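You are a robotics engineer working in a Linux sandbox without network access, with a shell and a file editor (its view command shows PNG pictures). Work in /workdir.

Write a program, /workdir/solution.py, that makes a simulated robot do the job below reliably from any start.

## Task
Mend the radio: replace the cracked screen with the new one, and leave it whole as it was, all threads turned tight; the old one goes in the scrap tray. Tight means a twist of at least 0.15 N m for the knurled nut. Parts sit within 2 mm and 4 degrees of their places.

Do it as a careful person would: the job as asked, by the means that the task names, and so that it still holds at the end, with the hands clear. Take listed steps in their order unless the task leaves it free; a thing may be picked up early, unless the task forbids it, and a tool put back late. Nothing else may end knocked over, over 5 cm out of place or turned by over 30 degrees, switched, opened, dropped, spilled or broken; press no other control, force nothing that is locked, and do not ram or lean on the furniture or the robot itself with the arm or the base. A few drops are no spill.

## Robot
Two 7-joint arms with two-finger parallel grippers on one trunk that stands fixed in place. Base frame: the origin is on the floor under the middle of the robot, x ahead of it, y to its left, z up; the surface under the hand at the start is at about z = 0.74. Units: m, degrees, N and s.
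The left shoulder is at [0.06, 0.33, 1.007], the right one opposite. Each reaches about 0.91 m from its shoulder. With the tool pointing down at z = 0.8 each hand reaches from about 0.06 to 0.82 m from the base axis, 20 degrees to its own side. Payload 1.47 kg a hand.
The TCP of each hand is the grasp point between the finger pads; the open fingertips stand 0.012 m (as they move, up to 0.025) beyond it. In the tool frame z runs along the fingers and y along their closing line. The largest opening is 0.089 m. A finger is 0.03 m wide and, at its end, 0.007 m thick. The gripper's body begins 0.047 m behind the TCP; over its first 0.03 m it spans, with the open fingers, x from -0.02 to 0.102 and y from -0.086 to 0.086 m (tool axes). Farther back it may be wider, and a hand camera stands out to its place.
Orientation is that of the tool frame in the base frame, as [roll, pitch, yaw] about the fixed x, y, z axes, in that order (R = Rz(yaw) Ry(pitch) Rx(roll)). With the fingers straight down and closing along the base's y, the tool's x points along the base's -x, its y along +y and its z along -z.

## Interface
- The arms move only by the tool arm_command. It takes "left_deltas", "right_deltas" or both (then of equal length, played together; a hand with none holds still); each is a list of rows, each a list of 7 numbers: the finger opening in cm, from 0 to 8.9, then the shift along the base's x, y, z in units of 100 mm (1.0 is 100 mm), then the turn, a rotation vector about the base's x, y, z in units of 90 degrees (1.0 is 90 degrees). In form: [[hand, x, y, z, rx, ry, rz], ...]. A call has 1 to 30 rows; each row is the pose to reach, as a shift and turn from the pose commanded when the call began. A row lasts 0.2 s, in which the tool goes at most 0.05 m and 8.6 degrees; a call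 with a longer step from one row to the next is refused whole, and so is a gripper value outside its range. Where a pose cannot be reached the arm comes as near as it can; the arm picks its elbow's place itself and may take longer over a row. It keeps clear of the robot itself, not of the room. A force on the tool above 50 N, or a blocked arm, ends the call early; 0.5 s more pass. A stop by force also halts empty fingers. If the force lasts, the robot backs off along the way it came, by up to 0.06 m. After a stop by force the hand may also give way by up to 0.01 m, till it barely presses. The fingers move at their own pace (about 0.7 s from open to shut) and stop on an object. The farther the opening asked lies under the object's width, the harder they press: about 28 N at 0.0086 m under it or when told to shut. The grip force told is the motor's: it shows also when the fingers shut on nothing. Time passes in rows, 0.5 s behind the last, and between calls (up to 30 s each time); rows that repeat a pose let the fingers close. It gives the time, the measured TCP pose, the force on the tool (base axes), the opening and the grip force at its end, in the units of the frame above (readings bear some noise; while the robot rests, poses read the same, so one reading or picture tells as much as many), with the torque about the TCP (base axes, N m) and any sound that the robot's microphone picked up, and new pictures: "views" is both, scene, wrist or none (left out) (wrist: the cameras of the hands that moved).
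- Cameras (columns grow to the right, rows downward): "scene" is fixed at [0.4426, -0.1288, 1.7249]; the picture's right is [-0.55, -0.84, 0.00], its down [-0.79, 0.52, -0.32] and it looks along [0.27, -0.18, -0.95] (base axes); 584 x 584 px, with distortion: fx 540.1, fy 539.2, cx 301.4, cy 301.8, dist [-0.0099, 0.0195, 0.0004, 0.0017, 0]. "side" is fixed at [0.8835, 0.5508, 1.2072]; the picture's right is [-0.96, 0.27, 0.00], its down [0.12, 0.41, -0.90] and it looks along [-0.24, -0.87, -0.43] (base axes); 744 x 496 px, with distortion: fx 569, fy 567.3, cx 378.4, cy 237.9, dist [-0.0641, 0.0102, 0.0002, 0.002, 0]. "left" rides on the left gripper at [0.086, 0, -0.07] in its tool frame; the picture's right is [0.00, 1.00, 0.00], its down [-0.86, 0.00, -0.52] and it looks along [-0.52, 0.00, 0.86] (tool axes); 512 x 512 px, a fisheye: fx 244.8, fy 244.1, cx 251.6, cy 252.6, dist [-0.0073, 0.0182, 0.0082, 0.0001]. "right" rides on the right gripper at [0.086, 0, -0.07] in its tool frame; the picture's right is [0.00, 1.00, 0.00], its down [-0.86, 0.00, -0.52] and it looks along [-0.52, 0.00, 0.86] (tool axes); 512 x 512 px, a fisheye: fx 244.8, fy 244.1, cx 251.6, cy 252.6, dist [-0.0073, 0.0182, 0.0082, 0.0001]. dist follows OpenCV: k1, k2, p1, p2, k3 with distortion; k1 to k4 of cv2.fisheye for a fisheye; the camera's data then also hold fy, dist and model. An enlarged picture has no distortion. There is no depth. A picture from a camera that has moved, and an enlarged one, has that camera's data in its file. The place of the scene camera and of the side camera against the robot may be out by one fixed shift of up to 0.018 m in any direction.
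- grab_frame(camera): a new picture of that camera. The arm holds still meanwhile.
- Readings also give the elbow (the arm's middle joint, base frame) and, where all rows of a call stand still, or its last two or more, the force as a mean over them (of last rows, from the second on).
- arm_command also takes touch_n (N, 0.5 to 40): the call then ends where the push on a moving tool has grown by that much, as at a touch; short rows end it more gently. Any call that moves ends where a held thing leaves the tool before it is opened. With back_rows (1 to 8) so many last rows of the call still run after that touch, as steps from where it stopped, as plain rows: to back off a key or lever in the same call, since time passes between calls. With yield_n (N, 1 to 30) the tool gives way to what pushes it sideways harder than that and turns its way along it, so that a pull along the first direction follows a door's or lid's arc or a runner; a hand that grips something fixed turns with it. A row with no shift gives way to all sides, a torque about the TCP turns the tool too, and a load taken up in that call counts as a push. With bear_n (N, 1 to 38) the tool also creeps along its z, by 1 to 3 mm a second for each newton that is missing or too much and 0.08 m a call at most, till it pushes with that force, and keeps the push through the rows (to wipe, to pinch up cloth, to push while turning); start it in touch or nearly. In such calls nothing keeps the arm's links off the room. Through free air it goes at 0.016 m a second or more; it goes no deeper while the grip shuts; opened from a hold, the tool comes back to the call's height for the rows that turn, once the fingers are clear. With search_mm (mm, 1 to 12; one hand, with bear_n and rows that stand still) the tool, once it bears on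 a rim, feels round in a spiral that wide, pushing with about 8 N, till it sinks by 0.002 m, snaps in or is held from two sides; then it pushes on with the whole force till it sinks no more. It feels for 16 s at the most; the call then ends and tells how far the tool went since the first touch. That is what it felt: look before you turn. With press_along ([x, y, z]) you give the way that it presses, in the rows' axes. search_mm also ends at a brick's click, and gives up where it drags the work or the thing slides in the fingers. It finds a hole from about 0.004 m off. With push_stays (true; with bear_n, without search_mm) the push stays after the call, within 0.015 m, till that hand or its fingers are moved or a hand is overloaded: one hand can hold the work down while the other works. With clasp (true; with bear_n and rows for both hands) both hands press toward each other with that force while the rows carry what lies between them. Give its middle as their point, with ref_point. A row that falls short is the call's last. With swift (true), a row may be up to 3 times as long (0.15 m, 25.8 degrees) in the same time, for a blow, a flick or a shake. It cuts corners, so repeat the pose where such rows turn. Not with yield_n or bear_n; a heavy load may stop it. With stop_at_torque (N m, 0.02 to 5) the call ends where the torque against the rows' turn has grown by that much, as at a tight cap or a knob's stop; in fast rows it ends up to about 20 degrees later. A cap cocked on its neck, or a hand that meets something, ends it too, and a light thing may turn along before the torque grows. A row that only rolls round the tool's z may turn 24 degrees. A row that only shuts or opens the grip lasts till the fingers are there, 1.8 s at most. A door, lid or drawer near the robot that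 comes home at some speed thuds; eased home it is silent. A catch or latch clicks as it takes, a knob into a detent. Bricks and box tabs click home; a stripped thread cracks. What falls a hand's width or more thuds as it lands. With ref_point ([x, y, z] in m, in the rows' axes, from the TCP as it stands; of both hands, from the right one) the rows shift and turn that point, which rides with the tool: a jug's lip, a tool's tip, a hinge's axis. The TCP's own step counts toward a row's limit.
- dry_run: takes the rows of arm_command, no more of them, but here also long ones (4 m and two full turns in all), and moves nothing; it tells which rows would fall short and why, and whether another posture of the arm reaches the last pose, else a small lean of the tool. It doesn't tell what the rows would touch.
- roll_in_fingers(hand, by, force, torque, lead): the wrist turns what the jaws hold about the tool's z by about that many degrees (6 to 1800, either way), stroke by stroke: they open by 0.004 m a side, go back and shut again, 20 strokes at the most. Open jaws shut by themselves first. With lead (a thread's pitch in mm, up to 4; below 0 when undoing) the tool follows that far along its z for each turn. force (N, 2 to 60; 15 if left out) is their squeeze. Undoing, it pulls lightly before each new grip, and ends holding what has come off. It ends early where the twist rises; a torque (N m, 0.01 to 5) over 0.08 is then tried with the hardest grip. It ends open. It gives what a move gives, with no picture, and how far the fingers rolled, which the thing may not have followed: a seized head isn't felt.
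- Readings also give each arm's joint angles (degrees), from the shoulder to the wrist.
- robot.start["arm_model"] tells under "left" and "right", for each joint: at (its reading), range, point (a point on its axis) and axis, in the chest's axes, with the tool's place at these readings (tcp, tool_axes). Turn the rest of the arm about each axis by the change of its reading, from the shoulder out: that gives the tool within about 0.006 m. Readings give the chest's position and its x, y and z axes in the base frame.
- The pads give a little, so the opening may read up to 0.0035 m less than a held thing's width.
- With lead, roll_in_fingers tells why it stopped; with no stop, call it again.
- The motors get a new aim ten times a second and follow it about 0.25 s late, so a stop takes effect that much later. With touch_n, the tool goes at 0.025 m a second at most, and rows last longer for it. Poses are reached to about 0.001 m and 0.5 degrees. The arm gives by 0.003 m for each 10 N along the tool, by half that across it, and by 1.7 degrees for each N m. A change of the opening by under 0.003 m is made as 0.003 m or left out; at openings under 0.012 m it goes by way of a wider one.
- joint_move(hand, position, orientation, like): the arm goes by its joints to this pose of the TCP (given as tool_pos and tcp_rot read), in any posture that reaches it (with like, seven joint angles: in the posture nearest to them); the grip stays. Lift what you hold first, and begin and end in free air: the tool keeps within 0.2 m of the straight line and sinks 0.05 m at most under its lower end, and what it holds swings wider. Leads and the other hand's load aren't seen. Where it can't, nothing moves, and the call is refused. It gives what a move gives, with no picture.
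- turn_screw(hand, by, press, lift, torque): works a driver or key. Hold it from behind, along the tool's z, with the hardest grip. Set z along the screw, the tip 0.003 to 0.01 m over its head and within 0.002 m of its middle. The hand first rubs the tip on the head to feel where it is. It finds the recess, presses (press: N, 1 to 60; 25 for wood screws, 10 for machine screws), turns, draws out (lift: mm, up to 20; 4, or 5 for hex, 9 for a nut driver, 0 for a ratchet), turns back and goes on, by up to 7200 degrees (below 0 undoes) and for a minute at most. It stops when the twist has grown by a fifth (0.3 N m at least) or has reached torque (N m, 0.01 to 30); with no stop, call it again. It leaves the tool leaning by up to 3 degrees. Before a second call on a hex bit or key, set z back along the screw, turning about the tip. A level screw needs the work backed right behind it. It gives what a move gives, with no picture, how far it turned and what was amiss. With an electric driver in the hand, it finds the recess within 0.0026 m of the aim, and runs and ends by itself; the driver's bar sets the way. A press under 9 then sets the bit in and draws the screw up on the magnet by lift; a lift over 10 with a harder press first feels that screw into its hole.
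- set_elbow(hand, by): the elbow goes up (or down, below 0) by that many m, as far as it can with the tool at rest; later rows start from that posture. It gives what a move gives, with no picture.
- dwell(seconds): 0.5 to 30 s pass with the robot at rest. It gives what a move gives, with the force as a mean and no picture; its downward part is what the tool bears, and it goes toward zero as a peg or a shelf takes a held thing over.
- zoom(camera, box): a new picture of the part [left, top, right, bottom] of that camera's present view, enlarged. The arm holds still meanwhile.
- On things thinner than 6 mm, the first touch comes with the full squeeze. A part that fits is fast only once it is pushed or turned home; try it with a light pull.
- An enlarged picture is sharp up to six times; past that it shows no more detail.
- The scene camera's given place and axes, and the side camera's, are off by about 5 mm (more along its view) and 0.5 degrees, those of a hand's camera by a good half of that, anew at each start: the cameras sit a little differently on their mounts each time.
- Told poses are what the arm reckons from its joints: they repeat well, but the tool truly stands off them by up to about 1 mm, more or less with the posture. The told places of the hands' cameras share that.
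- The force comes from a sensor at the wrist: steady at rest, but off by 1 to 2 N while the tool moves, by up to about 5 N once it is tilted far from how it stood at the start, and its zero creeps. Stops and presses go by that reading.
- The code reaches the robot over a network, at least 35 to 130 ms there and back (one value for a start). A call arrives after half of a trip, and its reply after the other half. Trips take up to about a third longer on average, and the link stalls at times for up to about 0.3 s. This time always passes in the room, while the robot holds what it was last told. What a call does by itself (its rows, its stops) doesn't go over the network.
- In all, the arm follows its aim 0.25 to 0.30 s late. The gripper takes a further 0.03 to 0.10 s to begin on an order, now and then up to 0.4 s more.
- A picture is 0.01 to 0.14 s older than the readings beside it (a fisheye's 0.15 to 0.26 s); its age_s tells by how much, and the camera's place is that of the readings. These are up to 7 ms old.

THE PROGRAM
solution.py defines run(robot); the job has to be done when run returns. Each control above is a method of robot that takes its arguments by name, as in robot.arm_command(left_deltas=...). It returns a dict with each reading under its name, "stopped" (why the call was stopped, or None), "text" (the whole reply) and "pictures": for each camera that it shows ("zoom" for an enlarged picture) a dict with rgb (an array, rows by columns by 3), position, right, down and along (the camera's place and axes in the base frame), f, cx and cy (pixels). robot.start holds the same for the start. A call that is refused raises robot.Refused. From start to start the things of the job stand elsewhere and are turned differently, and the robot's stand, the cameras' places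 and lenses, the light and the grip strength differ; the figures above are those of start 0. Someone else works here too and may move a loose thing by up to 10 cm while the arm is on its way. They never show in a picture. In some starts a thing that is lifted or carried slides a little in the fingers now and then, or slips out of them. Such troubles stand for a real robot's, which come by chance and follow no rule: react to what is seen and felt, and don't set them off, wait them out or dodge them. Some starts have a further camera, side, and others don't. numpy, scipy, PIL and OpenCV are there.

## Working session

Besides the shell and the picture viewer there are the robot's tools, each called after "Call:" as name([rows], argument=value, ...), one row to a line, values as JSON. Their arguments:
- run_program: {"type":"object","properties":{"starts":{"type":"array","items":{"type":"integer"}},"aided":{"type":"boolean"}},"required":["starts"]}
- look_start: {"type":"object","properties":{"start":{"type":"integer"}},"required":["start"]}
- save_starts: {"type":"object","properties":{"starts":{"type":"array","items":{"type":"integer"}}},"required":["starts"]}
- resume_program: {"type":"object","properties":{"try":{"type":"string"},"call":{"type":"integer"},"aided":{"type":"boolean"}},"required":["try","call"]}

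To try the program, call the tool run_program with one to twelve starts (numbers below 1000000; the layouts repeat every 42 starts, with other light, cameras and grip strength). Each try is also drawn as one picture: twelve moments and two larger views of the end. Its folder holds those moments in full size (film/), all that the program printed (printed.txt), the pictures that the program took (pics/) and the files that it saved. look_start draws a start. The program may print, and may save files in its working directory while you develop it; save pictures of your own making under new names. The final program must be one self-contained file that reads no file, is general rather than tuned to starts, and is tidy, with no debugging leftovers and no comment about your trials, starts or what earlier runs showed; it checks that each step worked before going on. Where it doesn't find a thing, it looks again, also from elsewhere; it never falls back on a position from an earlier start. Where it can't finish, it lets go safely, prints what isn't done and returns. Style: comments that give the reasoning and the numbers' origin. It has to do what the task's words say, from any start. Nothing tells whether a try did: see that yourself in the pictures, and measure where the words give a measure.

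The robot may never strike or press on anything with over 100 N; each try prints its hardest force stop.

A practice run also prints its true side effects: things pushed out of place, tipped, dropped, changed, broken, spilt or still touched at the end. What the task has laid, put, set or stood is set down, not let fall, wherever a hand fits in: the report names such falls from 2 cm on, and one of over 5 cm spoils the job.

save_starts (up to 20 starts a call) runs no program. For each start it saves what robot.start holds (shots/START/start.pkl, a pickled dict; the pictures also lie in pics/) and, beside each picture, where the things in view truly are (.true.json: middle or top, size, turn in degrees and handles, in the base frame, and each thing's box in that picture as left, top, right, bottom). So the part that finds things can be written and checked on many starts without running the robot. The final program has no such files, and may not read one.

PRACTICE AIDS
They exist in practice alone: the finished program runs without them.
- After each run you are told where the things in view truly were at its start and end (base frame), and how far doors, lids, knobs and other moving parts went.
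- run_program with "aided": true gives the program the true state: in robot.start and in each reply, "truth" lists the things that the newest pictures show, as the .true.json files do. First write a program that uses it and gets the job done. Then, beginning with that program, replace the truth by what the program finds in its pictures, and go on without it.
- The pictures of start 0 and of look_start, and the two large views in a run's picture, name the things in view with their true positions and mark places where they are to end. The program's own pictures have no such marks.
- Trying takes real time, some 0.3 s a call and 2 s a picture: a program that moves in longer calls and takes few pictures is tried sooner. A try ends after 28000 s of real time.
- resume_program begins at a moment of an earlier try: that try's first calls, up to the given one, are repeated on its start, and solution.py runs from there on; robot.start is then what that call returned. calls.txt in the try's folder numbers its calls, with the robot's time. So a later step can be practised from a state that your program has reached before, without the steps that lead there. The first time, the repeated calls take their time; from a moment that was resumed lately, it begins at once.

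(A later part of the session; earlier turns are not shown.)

```bash
cd /workdir && wc -l src/*.py && cat src/a_vision.py
```

```text
   407 src/a_vision.py
  1273 src/all.py
   271 src/b_arm.py
   595 src/c_job.py
  2546 total
"""Mends the radio: takes it apart, scraps the cracked screen, fits the new one and screws it together again.

The order is that of the instruction sheet on the table, backward and then forward: two knurled nuts, face plate,
screen frame, screen. Things are found by their colour in wide pictures and then measured by fitting their edges in
enlarged pictures of the hand's camera. A part and its seat are measured by the same camera from the same place, so
that most errors of the arm and of the camera cancel. The right hand does the work; the left one only carries what
lies beyond the right one's reach.

Lengths are in metres and angles in degrees, unless a comment says otherwise.
"""
from functools import partial
from itertools import product

import cv2
import numpy as np
from numpy.linalg import inv, norm
from scipy.optimize import least_squares
from scipy.spatial.transform import Rotation

MM = 0.001
TABLE = 0.74  # the table's height, from the robot's description
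UP = np.array([0.0, 0.0, 1.0])
STILL = np.zeros(3)


# ---------------------------------------------------------------- poses (4 x 4 matrices)

def pose(x=0.0, y=0.0, z=0.0, yaw=0.0, pitch=0.0, roll=0.0):
    T = np.eye(4)
    T[:3, :3] = Rotation.from_euler('xyz', [roll, pitch, yaw], degrees=True).as_matrix()
    T[:3, 3] = x, y, z
    return T


def nudge(v):
    """The pose of a shift (m) and a rotation vector (rad)."""
    T = np.eye(4)
    T[:3, :3] = Rotation.from_rotvec(v[3:]).as_matrix()
    T[:3, 3] = v[:3]
    return T


def apply(T, points):
    return np.asarray(points) @ T[:3, :3].T + T[:3, 3]


def moved(T, shift, turn=STILL):
    """T shifted, and turned about its own origin by a rotation vector, both in base axes."""
    T = T.copy()
    T[:3, 3] += shift
    T[:3, :3] = Rotation.from_rotvec(turn, degrees=True).as_matrix() @ T[:3, :3]
    return T


def yaw_of(T):
    return np.degrees(np.arctan2(T[1, 0], T[0, 0]))


def level(T, z):
    """T laid level at the height z."""
    return pose(*T[:2, 3], z, yaw_of(T))


def wrap(degrees):
    return (degrees + 180) % 360 - 180


def rotvec(A, B):
    """The turn from pose A to pose B, in base axes."""
    return Rotation.from_matrix(B[:3, :3] @ A[:3, :3].T).as_rotvec(degrees=True)


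def distance(A, B):
    return norm(A[:3, 3] - B[:3, 3])


def angle(A, B):
    return norm(rotvec(A, B))


def lean(A, B):
    """The angle between the z axes of two poses."""
    return np.degrees(np.arccos(min(A[:3, 2] @ B[:3, 2], 1)))


# ---------------------------------------------------------------- what the things look like

# The paints, as log(R / G), log(B / G) and log(G) less those of the teal mat in the same picture: the light and the
# camera's colour cast drop out of that difference. 'board' is the green circuit board.
COLOURS = {'mat': (0, 0, 0), 'pale': (0.33, -0.04, 0.1), 'dark': (0.36, 0.03, -1.1), 'blue': (-0.1, 0.7, -0.5),
           'brass': (0.58, -0.75, -0.1), 'red': (1.5, 0, -1.05), 'board': (-0.3, -0.5, -0.4)}

# Mixes of R, G and B that are higher on each paint than on whatever lies next to it.
WHITE, BLACK = np.array([1.0, 0, 0]), np.array([0, -0.5, -0.5])
BLUE, BRASS, RED = np.array([0, -1.0, 1]), np.array([1.0, 0, -1]), np.array([1.0, -1, 0])
EITHER = np.array([0, 1.0, 0])  # for an edge that may be bright on either side


class Loop:
    """An edge of a thing: a level rounded rectangle (all in mm) with the paint `mix` inside, or outside of a hole.

    `others` are (inset, height) of further edges of the same wall; the one that stands out most makes the outline.
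    Of a `bare` loop only the side that faces away from the camera is used, as the near side shows too little."""

    def __init__(self, size, radius, z, mix, at=(0, 0), others=(), bare=False, hole=False):
        half = np.array(size) / 2 - radius
        points, normals = [], []
        for quarter, signs in enumerate([(1, 1), (-1, 1), (-1, -1), (1, -1)]):
            centre = at + half * signs
            count = int(radius * np.pi / 2)  # a point for each mm of a corner, and for each 1.5 mm of a side
            for turn in (quarter + (np.arange(count) + 0.5) / max(count, 1)) * np.pi / 2:
                normals.append(np.array([np.cos(turn), np.sin(turn)]))
                points.append(centre + radius * normals[-1])
            normal = np.round([np.cos((quarter + 1) * np.pi / 2), np.sin((quarter + 1) * np.pi / 2)])
            along, length = np.array([-normal[1], normal[0]]), 2 * half[quarter % 2]
            for s in np.linspace(1, length - 1, int(length / 1.5)):
                normals.append(normal)
                points.append(centre + radius * normal + s * along)
        self.points = np.c_[points, np.full(len(points), z)] * MM
        self.normals = np.c_[normals, np.zeros(len(points))]
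        self.levels = np.array([self.points] + [self.points - self.normals * inset * MM + UP * (height - z) * MM
                                                for inset, height in others])
        self.mix, self.bare, self.hole = -mix if hole else mix, bare, hole

    def outline(self, eye):
        """The points that stand out against the background as seen from `eye`, and which of them are of use."""
        ray, sign = self.levels - eye, -1 if self.hole else 1
        outermost = (sign * (ray * self.normals).sum(-1) / abs(ray[..., 2])).argmax(0)
        facing = sign * (ray[0] * self.normals).sum(-1) < 0
        return self.levels[outermost, np.arange(len(outermost))], ~(facing & self.bare)


def ring(diameter, z, mix, **more):
    return Loop((diameter, diameter), diameter / 2, z, mix, **more)


class Shape:
    """A thing's looks, with the origin in the middle of its underside.

    It looks the same after a turn by `period` (0: round). Its first `area` loops bound the face that has its colour.
    `posts` are loops that are not looked for, but that stand in the fingers' way."""

    def __init__(self, size, colour, period, area, loops, posts=()):
        self.size, self.colour, self.period = np.array(size) * MM, colour, period
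        self.area, self.loops = loops[:area], loops
        self.tops = np.concatenate([loop.points for loop in (*loops, *posts)])
        self.top = loops[0].points[0, 2]
        self.radius = np.hypot(*self.size[:2]) / 2
        self.large = self.radius > 0.05

    def nearest(self, T, reference):
        """Of the poses that look the same as T, the one turned least from the reference."""
        turn = wrap(yaw_of(reference) - yaw_of(T))
        return T @ pose(yaw=round(turn / self.period) * self.period if self.period else turn)


# All sizes are measured on the things themselves. The radio's x runs from its left to its right stick, its y from
# the screen to the handle.
PLATE = Shape((170, 150, 34), 'pale', 360, 4, [
    Loop((170, 150), 12, 16, WHITE, others=[(0, 0)]),
    Loop((45, 45), 0, 16, WHITE, at=(-46, 14), bare=True, hole=True),  # the windows for the sticks and the screen
    Loop((45, 45), 0, 16, WHITE, at=(46, 14), bare=True, hole=True),
    Loop((61, 41), 0, 16, WHITE, at=(0, -46), bare=True, hole=True)],
    posts=[Loop((14, 22), 0, 34, WHITE, at=(0, 4))])  # the lug to lift it by
BODY = Shape((170, 150, 66), 'dark', 360, 1, [
    Loop((170, 150), 12, 26, BLACK, bare=True),
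    ring(38.2, 43.5, WHITE, at=(-46, 14)), ring(34, 43.5, WHITE, at=(-46, 14), hole=True),  # rings round the sticks
    ring(38.2, 43.5, WHITE, at=(46, 14)), ring(34, 43.5, WHITE, at=(46, 14), hole=True)],
    posts=[ring(10, 66, WHITE, at=(-46, 14)), ring(10, 66, WHITE, at=(46, 14)),  # sticks, studs and handle
           ring(6, 52, BRASS, at=(-64, -50)), ring(6, 52, BRASS, at=(64, -50)),
           Loop((90, 40), 10, 18, WHITE, at=(0, 95))])
FRAME = Shape((65, 45, 17.5), 'blue', 180, 2, [
    Loop((65, 45), 2, 12, BLUE, others=[(0, 0), (2.5, 17.5)]),
    Loop((47, 27), 0, 17.5, BLUE, others=[(0, 15)], hole=True)])
SCREEN = Shape((52, 32, 19), 'pale', 180, 1, [
    Loop((45.9, 25.9), 0, 19, WHITE), Loop((52, 32), 0, 19, EITHER)])  # the window, and its dark but glossy bezel
NUT = Shape((24.5, 24.5, 14), 'brass', 0, 1, [
    ring(23.45, 14, BRASS, others=[(-0.33, 13.4)], bare=True), ring(6.6, 14, BRASS, hole=True)])
TRAY = Shape((130, 100, 25), 'red', 180, 1, [Loop((130, 100), 8, 25, RED, others=[(0, 0)])])


# ---------------------------------------------------------------- pictures

def grid(centre, half, z, step):
    xs, ys = (c + np.arange(-round(h / step), round(h / step) + 1) * step for c, h in zip(centre, half))
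    return np.stack(np.meshgrid(xs, ys, [z], indexing='ij'), -1)[:, :, 0]


class View:
    """A picture with its camera. Boxes in `blockers` (pose, low corner, high corner) hide what lies behind them."""

    def __init__(self, picture, camera=None, mat=None, blockers=()):
        self.picture, self.blockers = picture, blockers
        self.rgb = cv2.GaussianBlur(picture['rgb'].astype(np.float32), (0, 0), 0.7)  # against the grain
        told = np.array([picture[key] for key in ('right', 'down', 'along', 'position')]).T
        self.camera = np.r_[told, [[0, 0, 0, 1]]] if camera is None else camera
        self.mat = self.mat_tone() if mat is None else mat

    def mat_tone(self):
        """The mat's tone: it covers most of the table ahead of the robot, and has far less red than green."""
        points = grid((0.55, -0.05), (0.25, 0.45), TABLE, 5 * MM)
        tones = self.tones(points)[self.shows(points)]
        teal = tones[(tones[:, 0] < -0.2) & (abs(tones[:, 1]) < 0.25)]
        return np.median(teal if len(teal) > 100 else tones, axis=0)

    def project(self, points):
        """Pixels of points in the base frame, by OpenCV's lens models."""
        camera, picture = self.camera, self.picture
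        x, y, z = np.moveaxis((points - camera[:3, 3]) @ camera[:3, :3], -1, 0)
        k = picture.get('dist')
        if picture.get('model') == 'fisheye':
            r = np.maximum(np.hypot(x, y), 1e-9)
            t = np.arctan2(r, z)
            scale = t * np.polyval([k[3], k[2], k[1], k[0], 1], t * t) / r
            a, b = x * scale, y * scale
        else:
            a, b = x / np.maximum(z, 1e-6), y / np.maximum(z, 1e-6)
            if k is not None:
                r2 = np.minimum(a * a + b * b, 2)  # the polynomial would fold far points back into the picture
                scale = np.polyval([k[4], k[1], k[0], 1], r2)
                a, b = (a * scale + 2 * k[2] * a * b + k[3] * (r2 + 2 * a * a),
                        b * scale + 2 * k[3] * a * b + k[2] * (r2 + 2 * b * b))
        return np.stack([picture['cx'] + picture['f'] * a, picture['cy'] + picture.get('fy', picture['f']) * b], -1)

    def shows(self, points):
        """Which points lie in the picture and behind no blocker."""
        pixels = self.project(points)
        seen = ((pixels > 2) & (pixels < np.array(self.rgb.shape[1::-1]) - 3)).all(-1)
        seen &= (points - self.camera[:3, 3]) @ self.camera[:3, 2] > 0
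        for T, low, high in self.blockers:
            eye = apply(inv(T), self.camera[:3, 3])
            ray = apply(inv(T), points) - eye + 1e-12
            a, b = (low - eye) / ray, (high - eye) / ray
            enter, leave = np.minimum(a, b).max(-1), np.maximum(a, b).min(-1)
            seen &= ~((enter < leave) & (leave > 0) & (enter < 1))
        return seen

    def sample(self, pixels):
        pixels = pixels.astype(np.float32)
        return cv2.remap(self.rgb, pixels[..., 0], pixels[..., 1], cv2.INTER_LINEAR)

    def tones(self, points):
        """log(R / G), log(B / G) and log(G) at a grid of points."""
        logs = np.log(self.sample(self.project(points)) + 4)  # the 4 keeps the grain of black places small
        return np.stack([logs[..., 0] - logs[..., 1], logs[..., 2] - logs[..., 1], logs[..., 1]], -1)

    def colours(self, points):
        """The name of the colour at a grid of points, or '' where unseen. Brightness counts less, for the shadows."""
        tones = (self.tones(points) - self.mat)[..., None, :]
        nearest = (((tones - list(COLOURS.values())) * [1, 1, 0.3]) ** 2).sum(-1).argmin(-1)
        return np.where(self.shows(points), np.array(list(COLOURS))[nearest], '')


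def candidates(view, shape, z, centre, half, count):
    """Rough poses (score, pose), best first: where the shape's colour fills its face and not a 4 mm band round it."""
    step = 2 * MM if shape.large or max(half) > 0.2 else MM
    points = grid(centre, np.array(half) + shape.radius, z + shape.top, step)
    colours = view.colours(points)
    found = ((colours == shape.colour) + 0.4 * (colours == '')).astype(np.float32)  # unseen: neither for nor against
    n, band = int((shape.radius + 8 * MM) / step), np.ones((2 * round(4 * MM / step) + 1,) * 2, np.uint8)
    best, best_yaw = np.full(found.shape, -1.0), np.zeros(found.shape)
    for yaw in np.arange(0, shape.period or 1, 3 if shape.large else 6):
        inside, holes = np.zeros((2, 2 * n + 1, 2 * n + 1), np.uint8)
        for loop in shape.area:
            corners = np.round((apply(pose(yaw=yaw), loop.points)[:, 1::-1] / step + n) * 16).astype(np.int32)
            cv2.fillPoly(holes if loop.hole else inside, [corners], 1, shift=4)
        rim = cv2.dilate(inside, band) - inside + holes
        inside -= holes
        score = cv2.filter2D(found, -1, inside / inside.sum() - rim / rim.sum(), borderType=cv2.BORDER_CONSTANT)
        best_yaw[score > best] = yaw
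        best = np.maximum(best, score)
    result = []
    for _ in range(count):
        i, j = np.unravel_index(best.argmax(), best.shape)
        result.append((best[i, j], pose(*points[i, j, :2], z, best_yaw[i, j])))
        best[norm(points - points[i, j], axis=-1) < shape.radius] = -1
    return result


def match_edges(view, shape, T, span):
    """Looks across each visible edge point, `span` either way, for the strongest step of its paint.

    Returns the points in the thing's axes, their normals and found places in the picture, each step's contrast,
    and its distance from where it was expected."""
    eye = apply(inv(T), view.camera[:3, 3])
    points, normals, mixes = [], [], []
    for loop in shape.loops:
        outline, keep = loop.outline(eye)
        keep &= view.shows(apply(T, outline))
        points.append(outline[keep])
        normals.append(loop.normals[keep])
        mixes.append(np.tile(loop.mix, (keep.sum(), 1)))
    points, normals, mixes = map(np.concatenate, (points, normals, mixes))
    if len(points) < 25:  # under half a nut's outline: too little to tell anything from
        return np.zeros((0, 3)), np.zeros((0, 2)), np.zeros((0, 2)), np.zeros(0), np.zeros(0)
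    pixels = view.project(apply(T, points))
    outward = view.project(apply(T, points + normals * MM)) - pixels
    along = view.project(apply(T, points + np.cross(UP, normals) * MM)) - pixels
    across = along[:, ::-1] * [1, -1] / norm(along, axis=1, keepdims=True)
    scale = (across * outward).sum(1)
    across, scale = across * np.sign(scale)[:, None], abs(scale) / MM + 1e-9
    reach = np.clip(span * np.median(scale), 2, 100)

    # A profile in half pixels, averaged along the edge; the step is taken over 2 pixels, which covers the blur.
    steps = np.arange(-np.ceil(reach) - 2, np.ceil(reach) + 2.1, 0.5)
    lines = pixels[:, None] + across[:, None] * steps[:, None]
    rgb = sum(view.sample(lines + along[:, None] * s) for s in (-0.4, 0, 0.4)) / 3
    profile = (rgb * mixes[:, None]).sum(-1)
    fall = (profile[:, :-4] - profile[:, 4:]) / (rgb.mean((1, 2))[:, None] + 10)
    fall = np.where((mixes == EITHER).all(1)[:, None], abs(fall) * (span < 2 * MM), fall)  # from afar, any would do

    # Nearer steps are preferred, and a parabola through the peak places it between the samples.
    steps, rows = steps[2:-2], np.arange(len(points))
    peak = (fall * np.exp(-0.5 * (steps / reach) ** 2))[:, 1:-1].argmax(1) + 1
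    before, top, after = (fall[rows, peak + d] for d in (-1, 0, 1))
    offset = steps[peak] + 0.5 * np.clip(0.5 * (after - before) / np.maximum(2 * top - before - after, 1e-6), -1, 1)
    return points, across, pixels + across * offset[:, None], top, offset / scale


CONTRAST = 0.08  # the least step that counts as an edge, as a share of the brightness: well above the grain
SURE, LIKELY = 0.8, 0.6  # shares of the edges found: shadows and things in front cost a true fit up to a quarter

# How freely a fit may shift (mm) and turn (degrees) a thing along its own axes. Even a thing that lies on the table
# gets some play in height, since the tool stands off its told pose by up to 1 mm.
UNTILTED, ASKEW = (20, 20, 4, 0, 0, 10), (20, 20, 10, 10, 10, 10)
UNITS = np.array([MM] * 3 + [np.pi / 180] * 3)
FINE, NEAR, WIDE = (1.5, 1, 0.6), (4, 2, 1, 0.6), (8, 4, 2, 1, 0.6)  # mm, ever narrower searches for the edges


def fit(view, shape, T, play=UNTILTED, spans=NEAR):
    """Moves the shape onto the edges in the view. Returns the share of its edges that were found, and its pose."""
    play = np.array(play) * UNITS * [1, 1, 1, 1, 1, shape.period > 0]
    x = np.zeros(6)
    for span in spans:
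        points, across, found, contrast, _ = match_edges(view, shape, T @ nudge(x * play), span * MM)

        def misfit(x):
            return ((view.project(apply(T @ nudge(x * play), points)) - found) * across).sum(1)

        slope = np.stack([(misfit(x + 1e-3 * e) - misfit(x)) / 1e-3 for e in np.eye(6)], 1)
        for tolerance in (4 * span, 2 * span, span, span):  # pixels; matches that stay far off lose their weight
            error = misfit(x)
            weight = (contrast > CONTRAST) / (1 + (error / tolerance) ** 2) ** 2 / 4
            x -= np.linalg.solve(slope.T * weight @ slope + np.eye(6), slope.T * weight @ error + x)
    *_, contrast, offset = match_edges(view, shape, T @ nudge(x * play), MM)
    found = (contrast > CONTRAST) & (abs(offset) < 0.6 * MM)
    return found.mean() if len(found) else 0.0, T @ nudge(x * play)


def best_of(fits):
    return max(fits, key=lambda found: found[0], default=(0.0, None))


def refit(view, shape, T):
    """The best fit near T. A wide search alone may be drawn to a stronger edge nearby."""
    return best_of(fit(view, shape, T, UNTILTED, spans) for spans in (FINE, NEAR, WIDE))


def recognise(view, shape, guess, half):
    """The best level fit of the shape within `half` of the guess."""
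    best = refit(view, shape, guess)
    if best[0] < SURE:
        roughs = [T @ pose(yaw=flip) for _, T in candidates(view, shape, guess[2, 3], guess[:2, 3], (half, half), 2)
                  for flip in ((0, 180) if shape.period == 360 else (0,))]
        best = best_of([best, *(fit(view, shape, T, UNTILTED, WIDE) for T in roughs)])
    return best[0], shape.nearest(best[1], guess)


def fit_askew(view, shape, T, doubt):
    """A fit for a part that may have slid down or tilted. A tilt under `doubt` has to fit clearly better to count."""
    plain = best_of([refit(view, shape, T),
                     *(fit(view, shape, moved(T, -slide * MM * UP), UNTILTED, FINE) for slide in (2, 4, 6, 8))])
    tilted = best_of(fit(view, shape, plain[1], ASKEW, spans) for spans in (FINE, NEAR))
    best = tilted if tilted[0] > plain[0] + (0.1 if lean(T, tilted[1]) < doubt else -0.02) else plain
    if best[0] < SURE:  # a fit finds its way from some 10 degrees off, so steeper tilts need their own beginnings
        top = pose(z=shape.top)
        steep = best_of(fit(view, shape, P @ top @ pose(pitch=pitch, roll=roll) @ inv(top), ASKEW, WIDE)
                        for P, pitch, roll in product((T, plain[1]), (0, -18, 18), (0, -18, 18)))
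        best = steep if steep[0] > best[0] + 0.1 else best
    return best


def cracked(view, T):
    """Whether the screen at T shows the blots of the cracked one, which cover a third of its window.

    They are bluer than the mat, by 0.05 to 0.25 in log(B / G); a sound window is greener, by 0.04 to 0.12."""
    tones = view.tones(apply(T, grid((0, 0), (20 * MM, 10 * MM), SCREEN.top, MM))) - view.mat
    darkest = tones[tones[..., 2] <= np.percentile(tones[..., 2], 15)]
    return np.median(darkest[:, 1]) > 0


def camera_seat(sightings, z):
    """How the camera truly sits on the hand, from (told camera, seen pose) of one level thing at the height z.

    The thing must come out at the same place however the hand is rolled. Returns the camera's correction in its own
    axes, and the worst misfit in units of what a sighting is good for (0.25 mm, 0.12 degrees)."""
    play = np.array([3, 3, 3, 0.4, 0.4, 0.4]) * UNITS  # the mount's tolerance, from the robot's description
    first = sightings[0][1]

    def misfit(x):
        true = pose(first[0, 3] + x[6] * MM, first[1, 3] + x[7] * MM, z, yaw_of(first) + x[8])
        seen = [camera @ nudge(x[:6] * play) @ inv(camera) @ T for camera, T in sightings]
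        errors = [np.r_[(T - true)[:3, 3] / (0.25 * MM), rotvec(true, T) / 0.12] for T in seen]
        return np.concatenate([x[:6], *errors])

    result = least_squares(misfit, np.zeros(9))
    return nudge(result.x[:6] * play), abs(result.fun).max()
```

```bash
cd /workdir && cat src/b_arm.py && cat build.sh && cat dev/hook.py
```

```text
# ---------------------------------------------------------------- one arm

class Trouble(Exception):
    """A step went wrong; a fresh look and another try may mend it."""


# From the robot's description: the camera in the tool's axes, and how far the fingertips stand beyond the TCP at
# the openings used here.
CAMERA = pose(0.086, 0, -0.07, 90, 0, -31.2)
TIP = 0.024
CLEAR = TABLE + BODY.size[2] + 0.01  # fingertips and parts travel 1 cm over the sticks, the highest things about
ROOM = 17 * MM  # the fingers open by that much more than a thing's width: enough for a rough pose, and yet slim
HIGH = 0.97  # the TCP's height for wide pictures and for swinging the elbow round


def hand(x, y, z, yaw, tilt=0.0):
    """The tool pointing down, camera toward `yaw`, with the fingertips swung that way by `tilt`."""
    return pose(x, y, z, yaw, -tilt, 180)


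def hand_boxes(tool, opening):
    """Boxes (pose, low corner, high corner) round the gripper's body, and round each finger's pad and linkage."""
    gap = opening / 2 - MM
    boxes = [(tool, np.array([-0.04, -0.086, -0.15]), np.array([0.04, 0.086, -0.047]))]
    for T in (tool, tool @ pose(yaw=180)):
        boxes += [(T, np.array([-0.017, gap, -0.03]), np.array([0.017, gap + 0.015, 0.026])),
                  (T, np.array([-0.02, gap, -0.07]), np.array([0.02, gap + 0.041, -0.008]))]
    return boxes


class Arm:
    """An arm with its camera. `aim` is the commanded pose; a held `part` lies at `held` in the tool's axes."""

    def __init__(self, robot, readings, side):
        self.robot, self.readings, self.side = robot, readings, side
        self.sense = 1 if side == 'left' else -1  # the arms are mirror images
        self.shoulder = pose(0.06, 0.33 * self.sense, 1.007)
        self.aim, self.opening = self.tool, min(self.read('grip_width'), 0.089)
        self.part = self.held = self.width = self.idle_force = self.idle_twist = None
        self.mount = np.eye(4)
        self.first_view = View(robot.start['pictures'][side], self.camera, None, hand_boxes(self.tool, self.opening))

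    def read(self, name):
        return self.readings[f'{self.side}_{name}']

    @property
    def tool(self):
        return pose(*self.read('tool_pos'), *self.read('tcp_rot')[::-1])

    @property
    def camera(self):
        return self.tool @ CAMERA @ self.mount

    @property
    def wrist(self):
        """The last joint, which goes to 175 degrees either way. At 0 the camera points away from the shoulder."""
        return self.read('joint angles')[6]

    # ------------------------------------------------------------ where it can go

    def outward(self, T):
        """The direction from the shoulder to T."""
        x, y = (T - self.shoulder)[:2, 3]
        return np.degrees(np.arctan2(y, x))

    def reaches(self, T):
        """Whether the tool gets to T with the elbow and the last joint short of their ends, and not across the chest.

        By the arm's model the wrist's middle lies 0.247 m behind the TCP and 0.076 m off the tool's axis, and at
        most 0.65 m from the shoulder."""
        arm = self.shoulder[:3, 3] - apply(T, [0, 0, -0.247])
        axial = arm @ T[:3, 2]
        stretch = np.hypot(axial, np.sqrt(max(arm @ arm - axial ** 2, 0)) - 0.076)
        return stretch < 0.635 and abs(wrap(yaw_of(T) - self.outward(T))) < 150 and self.sense * T[1, 3] > -0.25

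    def above(self, T, held=None):
        """T, raised if need be till the fingertips (4 mm lower when tilted) and the held part pass over the radio."""
        held = self.held if held is None else held
        lowest = T[2, 3] - TIP - 4 * MM
        if held is not None:
            lowest = min(lowest, (T @ held)[2, 3])
        return moved(T, UP * max(CLEAR - lowest, 0))

    def serves(self, grasp, T):
        """Whether it can pick up or set down a part at T with this grasp."""
        return self.reaches(T @ grasp) and self.reaches(self.above(T @ grasp, inv(grasp)))

    def vantage(self, T):
        """A pose that looks toward T from high up and short of the instruction sheet, which leans behind the things."""
        away, outward = norm((T - self.shoulder)[:2, 3]), self.outward(T)
        out = min(away, 0.55)
        x, y, _ = apply(self.shoulder @ pose(yaw=outward), [out, 0, 0])
        return hand(x, y, HIGH, outward, np.degrees(np.arctan2(away - out, HIGH - TABLE)))

    def viewpoint(self, shape, T):
        """A near pose that shows the shape whole and clear of the fingers, tilted only as the reach asks, or None."""
        back, height = (0.015, 0.14) if shape.large else (0.04, 0.09)
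        for tilt in range(0, 61, 5):
            P = hand(*T[:2, 3], T[2, 3] + shape.top, self.outward(T), tilt) @ pose(-back, 0, -height)
            P = P @ pose(z=(P - self.above(P))[2, 3] / np.cos(np.radians(tilt)))
            if self.reaches(P):
                return P
        return None

    # ------------------------------------------------------------ moving

    def note(self, reply):
        """Takes in a reply. The pads give by 3.5 mm at most, so fingers that are shut further hold nothing."""
        self.readings.update(reply)
        stopped = reply['stopped'] or ''
        if self.part and ('left the tool' in stopped or self.read('grip_width') < self.width - 4 * MM):
            part, self.part = self.part, None
            part.pose, part.lost, self.held, self.aim = self.tool @ self.held, True, None, self.tool
            raise Trouble(f'the {part.name} slipped out of the fingers')
        return stopped

    def send(self, steps, **options):
        """Plays (shift, turn) steps from the commanded pose and keeps track of it. Returns why it stopped early."""
        rows = [np.r_[100 * self.opening, 10 * shift, turn / 90].tolist() for shift, turn in steps]
        stopped = self.note(self.robot.arm_command(**{f'{self.side}_deltas': rows}, **options))
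        shift, turn = steps[-1]
        if "row's line" in stopped and shift.any():  # after a touch the aim stays on the line, as far as the tool got
            self.aim = moved(self.aim, shift * ((self.tool - self.aim)[:3, 3] @ shift) / (shift @ shift))
        elif stopped or 'bear_n' in options:
            self.aim = self.tool
        else:
            self.aim = moved(self.aim, shift, turn)
        return stopped

    def move(self, T, step=0.04, rest=0, spin=0.0, **options):
        """Goes straight to T, turning by `spin` about the vertical on the way, and rests there for some rows.

        A row may turn by 8.6 degrees, and 22 rows of 8 keep a call's rotation vectors under half a turn."""
        start = self.aim
        shift, turn = (T - start)[:3, 3], rotvec(start, moved(T, STILL, -spin * UP))
        count = int(max(norm(shift) / step, (abs(spin) + norm(turn)) / 8)) + 1
        shares = np.r_[np.arange(1, count + 1) / count, np.ones(rest)]
        path = [moved(moved(start, shift * s, turn * s), STILL, spin * s * UP) for s in shares]
        for first in range(0, len(path), 22):
            steps = [((P - self.aim)[:3, 3], rotvec(self.aim, P)) for P in path[first:first + 22]]
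            stopped = self.send(steps, **options)
            if stopped:
                return stopped
        return ''

    def rise(self, height, **options):
        return self.move(moved(self.aim, UP * height), **options)

    def travel(self, T):
        """Goes to T, spinning whichever way round the last joint allows. Returns whether it got there."""
        spin = wrap(yaw_of(T) - yaw_of(self.aim))
        wrist = self.wrist + self.sense * (spin - self.outward(T) + self.outward(self.aim))
        if abs(wrist) > 180:
            spin -= self.sense * np.sign(wrist) * 360
        if self.move(T, step=0.025 if self.part else 0.04, rest=3, spin=spin):
            raise Trouble(f'the {self.side} arm met something on its way')
        # Poses are reached to about 1 mm and 0.5 degrees. Such a miss is mostly scatter, so only a third of it is
        # taken into the aim; a larger one means that the arm fell short.
        there = distance(T, self.tool) < 2 * MM and angle(T, self.tool) < 1.5
        self.aim = moved(T, 0.3 * (self.tool - T)[:3, 3], 0.3 * rotvec(T, self.tool)) if there else self.tool
        return there

    def twisted(self):
        """Near the shoulder the upper arm stands upright, and the arm may leave there with its elbow swung aside."""
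        _, leaning, rolled, *_ = self.read('joint angles')
        return abs(leaning) > 30 and abs(rolled) > 80

    def untwist(self):
        """Brings the elbow back on top by a move of the joints, high over the table since the tool may sag in it."""
        position = [0.5, 0.3 * self.sense, HIGH]
        self.travel(hand(*position, 0))
        self.note(self.robot.joint_move(hand=self.side, position=position, orientation=[180, 0, 0],
                                        like=[0, 0, 0, 115, 0, 65, 0]))
        self.aim = self.tool

    def go(self, T):
        """Gets clear of the things on the table, travels to T and settles there."""
        clear = self.above(self.aim)
        if clear[2, 3] > self.aim[2, 3] + 3 * MM:
            self.move(clear, step=0.015)
        far = distance(self.aim, T) > 0.05 and T[2, 3] <= HIGH
        if (self.travel(T) or self.travel(T)) and not (far and self.twisted()):
            return
        self.untwist()
        if not (self.travel(T) or self.travel(T)):
            raise Trouble(f'the {self.side} arm did not get where it was sent')

    def lower(self, T, force, step):
        """Goes down to T. Returns False if it meets something: twice at one height, as the moving sensor is noisy."""
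        height = np.inf
        while self.move(T, step=step, touch_n=force):
            if self.tool[2, 3] > height - 1.5 * MM:
                return False
            height = self.tool[2, 3]
        return True

    def feel_down(self, T, start, force):
        """Lowers a held part briskly till `start` over T, then gently till it touches or is 8 mm under T."""
        if self.lower(moved(T, start * UP), 4, 5 * MM):
            self.lower(moved(T, -8 * MM * UP), force, 2 * MM)

    def roll(self, degrees, per_row=23.9, **options):
        """Turns about the tool's axis, anticlockwise as seen from above; such a row may turn by 24 degrees."""
        count, axis = int(abs(degrees) / per_row) + 1, -self.aim[:3, 2]
        return self.send([(STILL, axis * degrees * (i + 1) / count) for i in range(count)], **options)

    def wind(self, wrist):
        """Rolls till the last joint is at about this angle; the other joints take on some 8 % of a roll."""
        self.roll(self.sense * (wrist - self.wrist) / 0.92)

    # ------------------------------------------------------------ the fingers

    def set_fingers(self, opening):
        self.opening = opening
        self.send([(STILL, STILL)])

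    def open_for(self, width):
        """Has the fingers open, with the next move, for something that wide."""
        self.width, self.opening = width, width + ROOM

    def open(self):
        self.set_fingers(self.width + ROOM)

    def shut_on(self, part):
        """Shuts the fingers, noting the sensor's zero first, since it creeps."""
        self.idle_force, self.idle_twist = self.read('ft_force')[2], self.read('moment')[2]
        self.set_fingers(0.0)
        if abs(self.read('grip_width') - self.width) > 3.5 * MM:
            self.open()
            raise Trouble(f'the fingers did not shut on the {part.name}')

    def hold(self, part):
        """Lifts the part that the fingers are shut on, slowly, so that it comes off its studs or out of its well."""
        self.part, self.held, part.fitted = part, inv(self.tool) @ part.pose, False
        self.move(self.above(self.aim), step=8 * MM)

    def let_go(self):
        part, self.part = self.part, None
        part.pose, self.held = self.tool @ self.held, None
        self.open()

    def tug(self):
        """Pulls on a nut, by 3 mm and by 3 more. Returns whether it is fast: a free one weighs under 0.5 N."""
        start = self.aim
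        for _ in range(2):
            self.rise(3 * MM, rest=2)
            if self.read('ft_force')[2] < self.idle_force - 1.7:
                self.move(start)
                return True
        return False

    # ------------------------------------------------------------ the camera

    def view(self, shape=None, T=None, margin=15 * MM, past_part=True):
        """A picture from the hand's camera, enlarged round the shape at T if one is given."""
        blockers, first = hand_boxes(self.tool, self.read('grip_width')), self.first_view
        if self.part and past_part:
            size = self.part.shape.size * [0.5, 0.5, 1] + 2 * MM
            blockers.append((self.tool @ self.held, size * [-1, -1, 0], size))
        if shape is None:
            picture = self.robot.grab_frame(camera=self.side)['pictures'][self.side]
        else:
            # The box keeps off the fisheye's rim, and is at least a sixth of its 512 pixels: more is no sharper.
            rim = np.concatenate([loop.levels + loop.normals * margin for loop in shape.loops], None).reshape(-1, 3)
            pixels = np.clip(View(first.picture, self.camera, first.mat).project(apply(T, rim)), 50, 462)
            middle, half = (pixels.max(0) + pixels.min(0)) / 2, max(np.ptp(pixels, axis=0).max() / 2, 43)
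            box = np.clip(np.r_[middle - half, middle + half], 0, 512).astype(int).tolist()
            picture = self.robot.zoom(camera=self.side, box=box)['pictures']['zoom']
        return View(picture, self.camera, first.mat, blockers)
#!/bin/bash
# usage: build.sh [dev] [extra file]
cd /workdir
cat src/a_vision.py src/b_arm.py src/c_job.py > src/all.py
if [ "$1" = dev ]; then cat src/all.py dev/hook.py $2 > solution.py; else cp src/all.py solution.py; fi
python -c "import solution" && wc -l solution.py


# ======== development hook
import time as _time, pickle as _pickle, traceback as _tb, sys as _sys, os as _os
np.set_printoptions(precision=2, suppress=True, linewidth=220)
_S = dict(n=0, job=None, depth=0)
_NAMES = {id(v): k for k, v in list(globals().items()) if isinstance(v, Shape)}
_print = print
def print(*a):
    with open('log.txt', 'a') as f: _print(*a, file=f)
    if not str(a[0]).startswith(('  ', 'done')): _print(*a)
def _show(T): return 'None' if T is None else '(%.1f %.1f %.1f | %.1f %.1f %.1f)' % (*(T[:3, 3] * 1000), *Rotation.from_matrix(T[:3, :3]).as_euler('xyz', degrees=True))
def _log(*a): print('  [%6.1f #%d]' % (_S['job'].right.readings['clock'] if _S['job'] else 0, _S['n']), *a)
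def _caller():
    f = _sys._getframe(2)
    while f.f_code.co_name.startswith(('<', 'best_of', '_')): f = f.f_back
    return f.f_code.co_name + '<' + f.f_back.f_code.co_name
def _draw(view, shape, P, q):
    if hasattr(view, 'number') and q >= getattr(view, 'best', -1):
        view.best = q
        im = (255 * np.clip(view.picture['rgb'] / 255 * 1.5, 0, 1) ** .8).astype(np.uint8)[..., ::-1].copy()
        pts, ac, fo, c, off = match_edges(view, shape, P, MM)
        for p, cc, o in zip(view.project(apply(P, pts)), c, off):
            cv2.circle(im, tuple(np.round(p * 8).astype(int)), 8, (0, 255, 0) if cc > CONTRAST and abs(o) < .6 * MM else (0, 0, 255), -1, cv2.LINE_AA, 3)
        cv2.imwrite('f%04d.jpg' % view.number, im)
def _wrap(fn, tag):
    def g(view, shape, T, *a, **k):
        _S['depth'] += 1
        try: q, P = fn(view, shape, T, *a, **k)
        finally: _S['depth'] -= 1
        if not _S['depth']:
            _log(tag, _NAMES.get(id(shape)), _caller(), _show(P), 'd', _show(inv(T) @ P), 'q %.2f' % q, 'pic', getattr(view, 'number', '-'))
            _draw(view, shape, P, q)
        return q, P
    return g
fit, fit_askew, recognise, refit = _wrap(fit, 'fit'), _wrap(fit_askew, 'askew'), _wrap(recognise, 'recog'), _wrap(refit, 'fit')
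_cand = candidates
def candidates(view, shape, z, centre, half, count):
    r = _cand(view, shape, z, centre, half, count)
    if not _S['depth']: _log('cand', _NAMES.get(id(shape)), ' '.join('%.2f(%d %d %d)' % (s, *T[:3, 3] * 1000) for s, T in r))
    return r
_view = Arm.view
def _v(self, *a, **k):
    v = _view(self, *a, **k); v.number = _S['n']
    _pickle.dump(dict(picture={k: x for k, x in v.picture.items() if k != 'rgb'}, png=cv2.imencode('.png', v.picture['rgb'])[1], camera=v.camera, mat=v.mat, blockers=v.blockers, tool=self.tool), open('v%04d.pkl' % v.number, 'wb'))
    return v
Arm.view = _v
class _Robot:
    def __init__(s, r): s._r, s.start, s.Refused = r, r.start, r.Refused
    def __getattr__(s, name):
        def call(**k):
            _S['n'] += 1
            r = getattr(s._r, name)(**k)
            if name in ('arm_command', 'joint_move', 'roll_in_fingers'):
                h = k.get('hand') or ('left' if 'left_deltas' in k else 'right'); rows = k.get(h + '_deltas', [[0] * 7])
                opts = {a: b for a, b in k.items() if 'deltas' not in a}
                j = r[h + '_joint angles']
                print('    [%6.1f #%d]' % (r['clock'], _S['n']), h[0], _sys._getframe(2).f_code.co_name, len(rows), np.array(rows[-1]) * [1, 100, 100, 100, 90, 90, 90], opts or '', '->', np.array(r[h + '_tool_pos']) * 1000, r[h + '_tcp_rot'], 'F', r[h + '_ft_force'], 'Mz', r[h + '_moment'][2], 'w', r[h + '_grip_width'], 'g', r[h + '_gripper_force'], 'j', '%d %d %d %d' % (j[0], j[1], j[2], j[6]), '|', ' / '.join(r['text'].split('chest axes')[1].split('\n')[1:])[:330].replace("the force on the tool changed by as much as was asked; the commanded pose now lies on the row's line, as far along as the tool got", 'TOUCH'))
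            return r
        return call
_init = Job.__init__
def _i(self, robot): _init(self, robot); _S['job'] = self
Job.__init__ = _i
_cal = camera_seat
def camera_seat(s, z):
    m, r = _cal(s, z); _log('mount', _show(m), 'misfit %.1f' % r); return m, r
_spot = Job.free_spot
def _fs(self, part, near, usable):
    T = _spot(self, part, near, usable); _log('spot', part.name, _show(T))
    im = cv2.cvtColor(self.mat.astype(np.uint8) * 120, cv2.COLOR_GRAY2BGR)
    for t, P in [(t, P) for t in self.things for P in (t.pose, t.spot) if P is not None] + [(part, T)]:
        cv2.circle(im, tuple(np.round((P[1::-1, 3] - self.ground[0, 0, 1::-1]) / .005).astype(int)), int(t.shape.radius / .005), (0, 0, 255) if P is T else (0, 255, 255))
    cv2.imwrite('spot%04d.png' % _S['n'], im[::-1, ::-1])
    return T
Job.free_spot = _fs
_att = Job.attempt
def _a(self, name, *actions):
    _log('step', name)
    st = dict(name=name, mat=np.packbits(self.mat), things=[{k: v for k, v in vars(t).items() if k in ('pose', 'spot', 'fitted', 'lost', 'turned')} for t in self.things],
              arms=[dict(mount=a.mount, aim=a.aim, opening=a.opening, width=a.width, mat=a.first_view.mat) for a in self.arms], parked=[a.side for a in self.parked])
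    _pickle.dump(st, open('state%04d.pkl' % _S['n'], 'wb'))
    return _att(self, name, *actions)
Job.attempt = _a
_run = run
def run(robot):
    try: _run(_Robot(robot))
    except Exception: print(_tb.format_exc())
    print('END clock', _S['job'].right.readings['clock'], 'calls', _S['n'])
```

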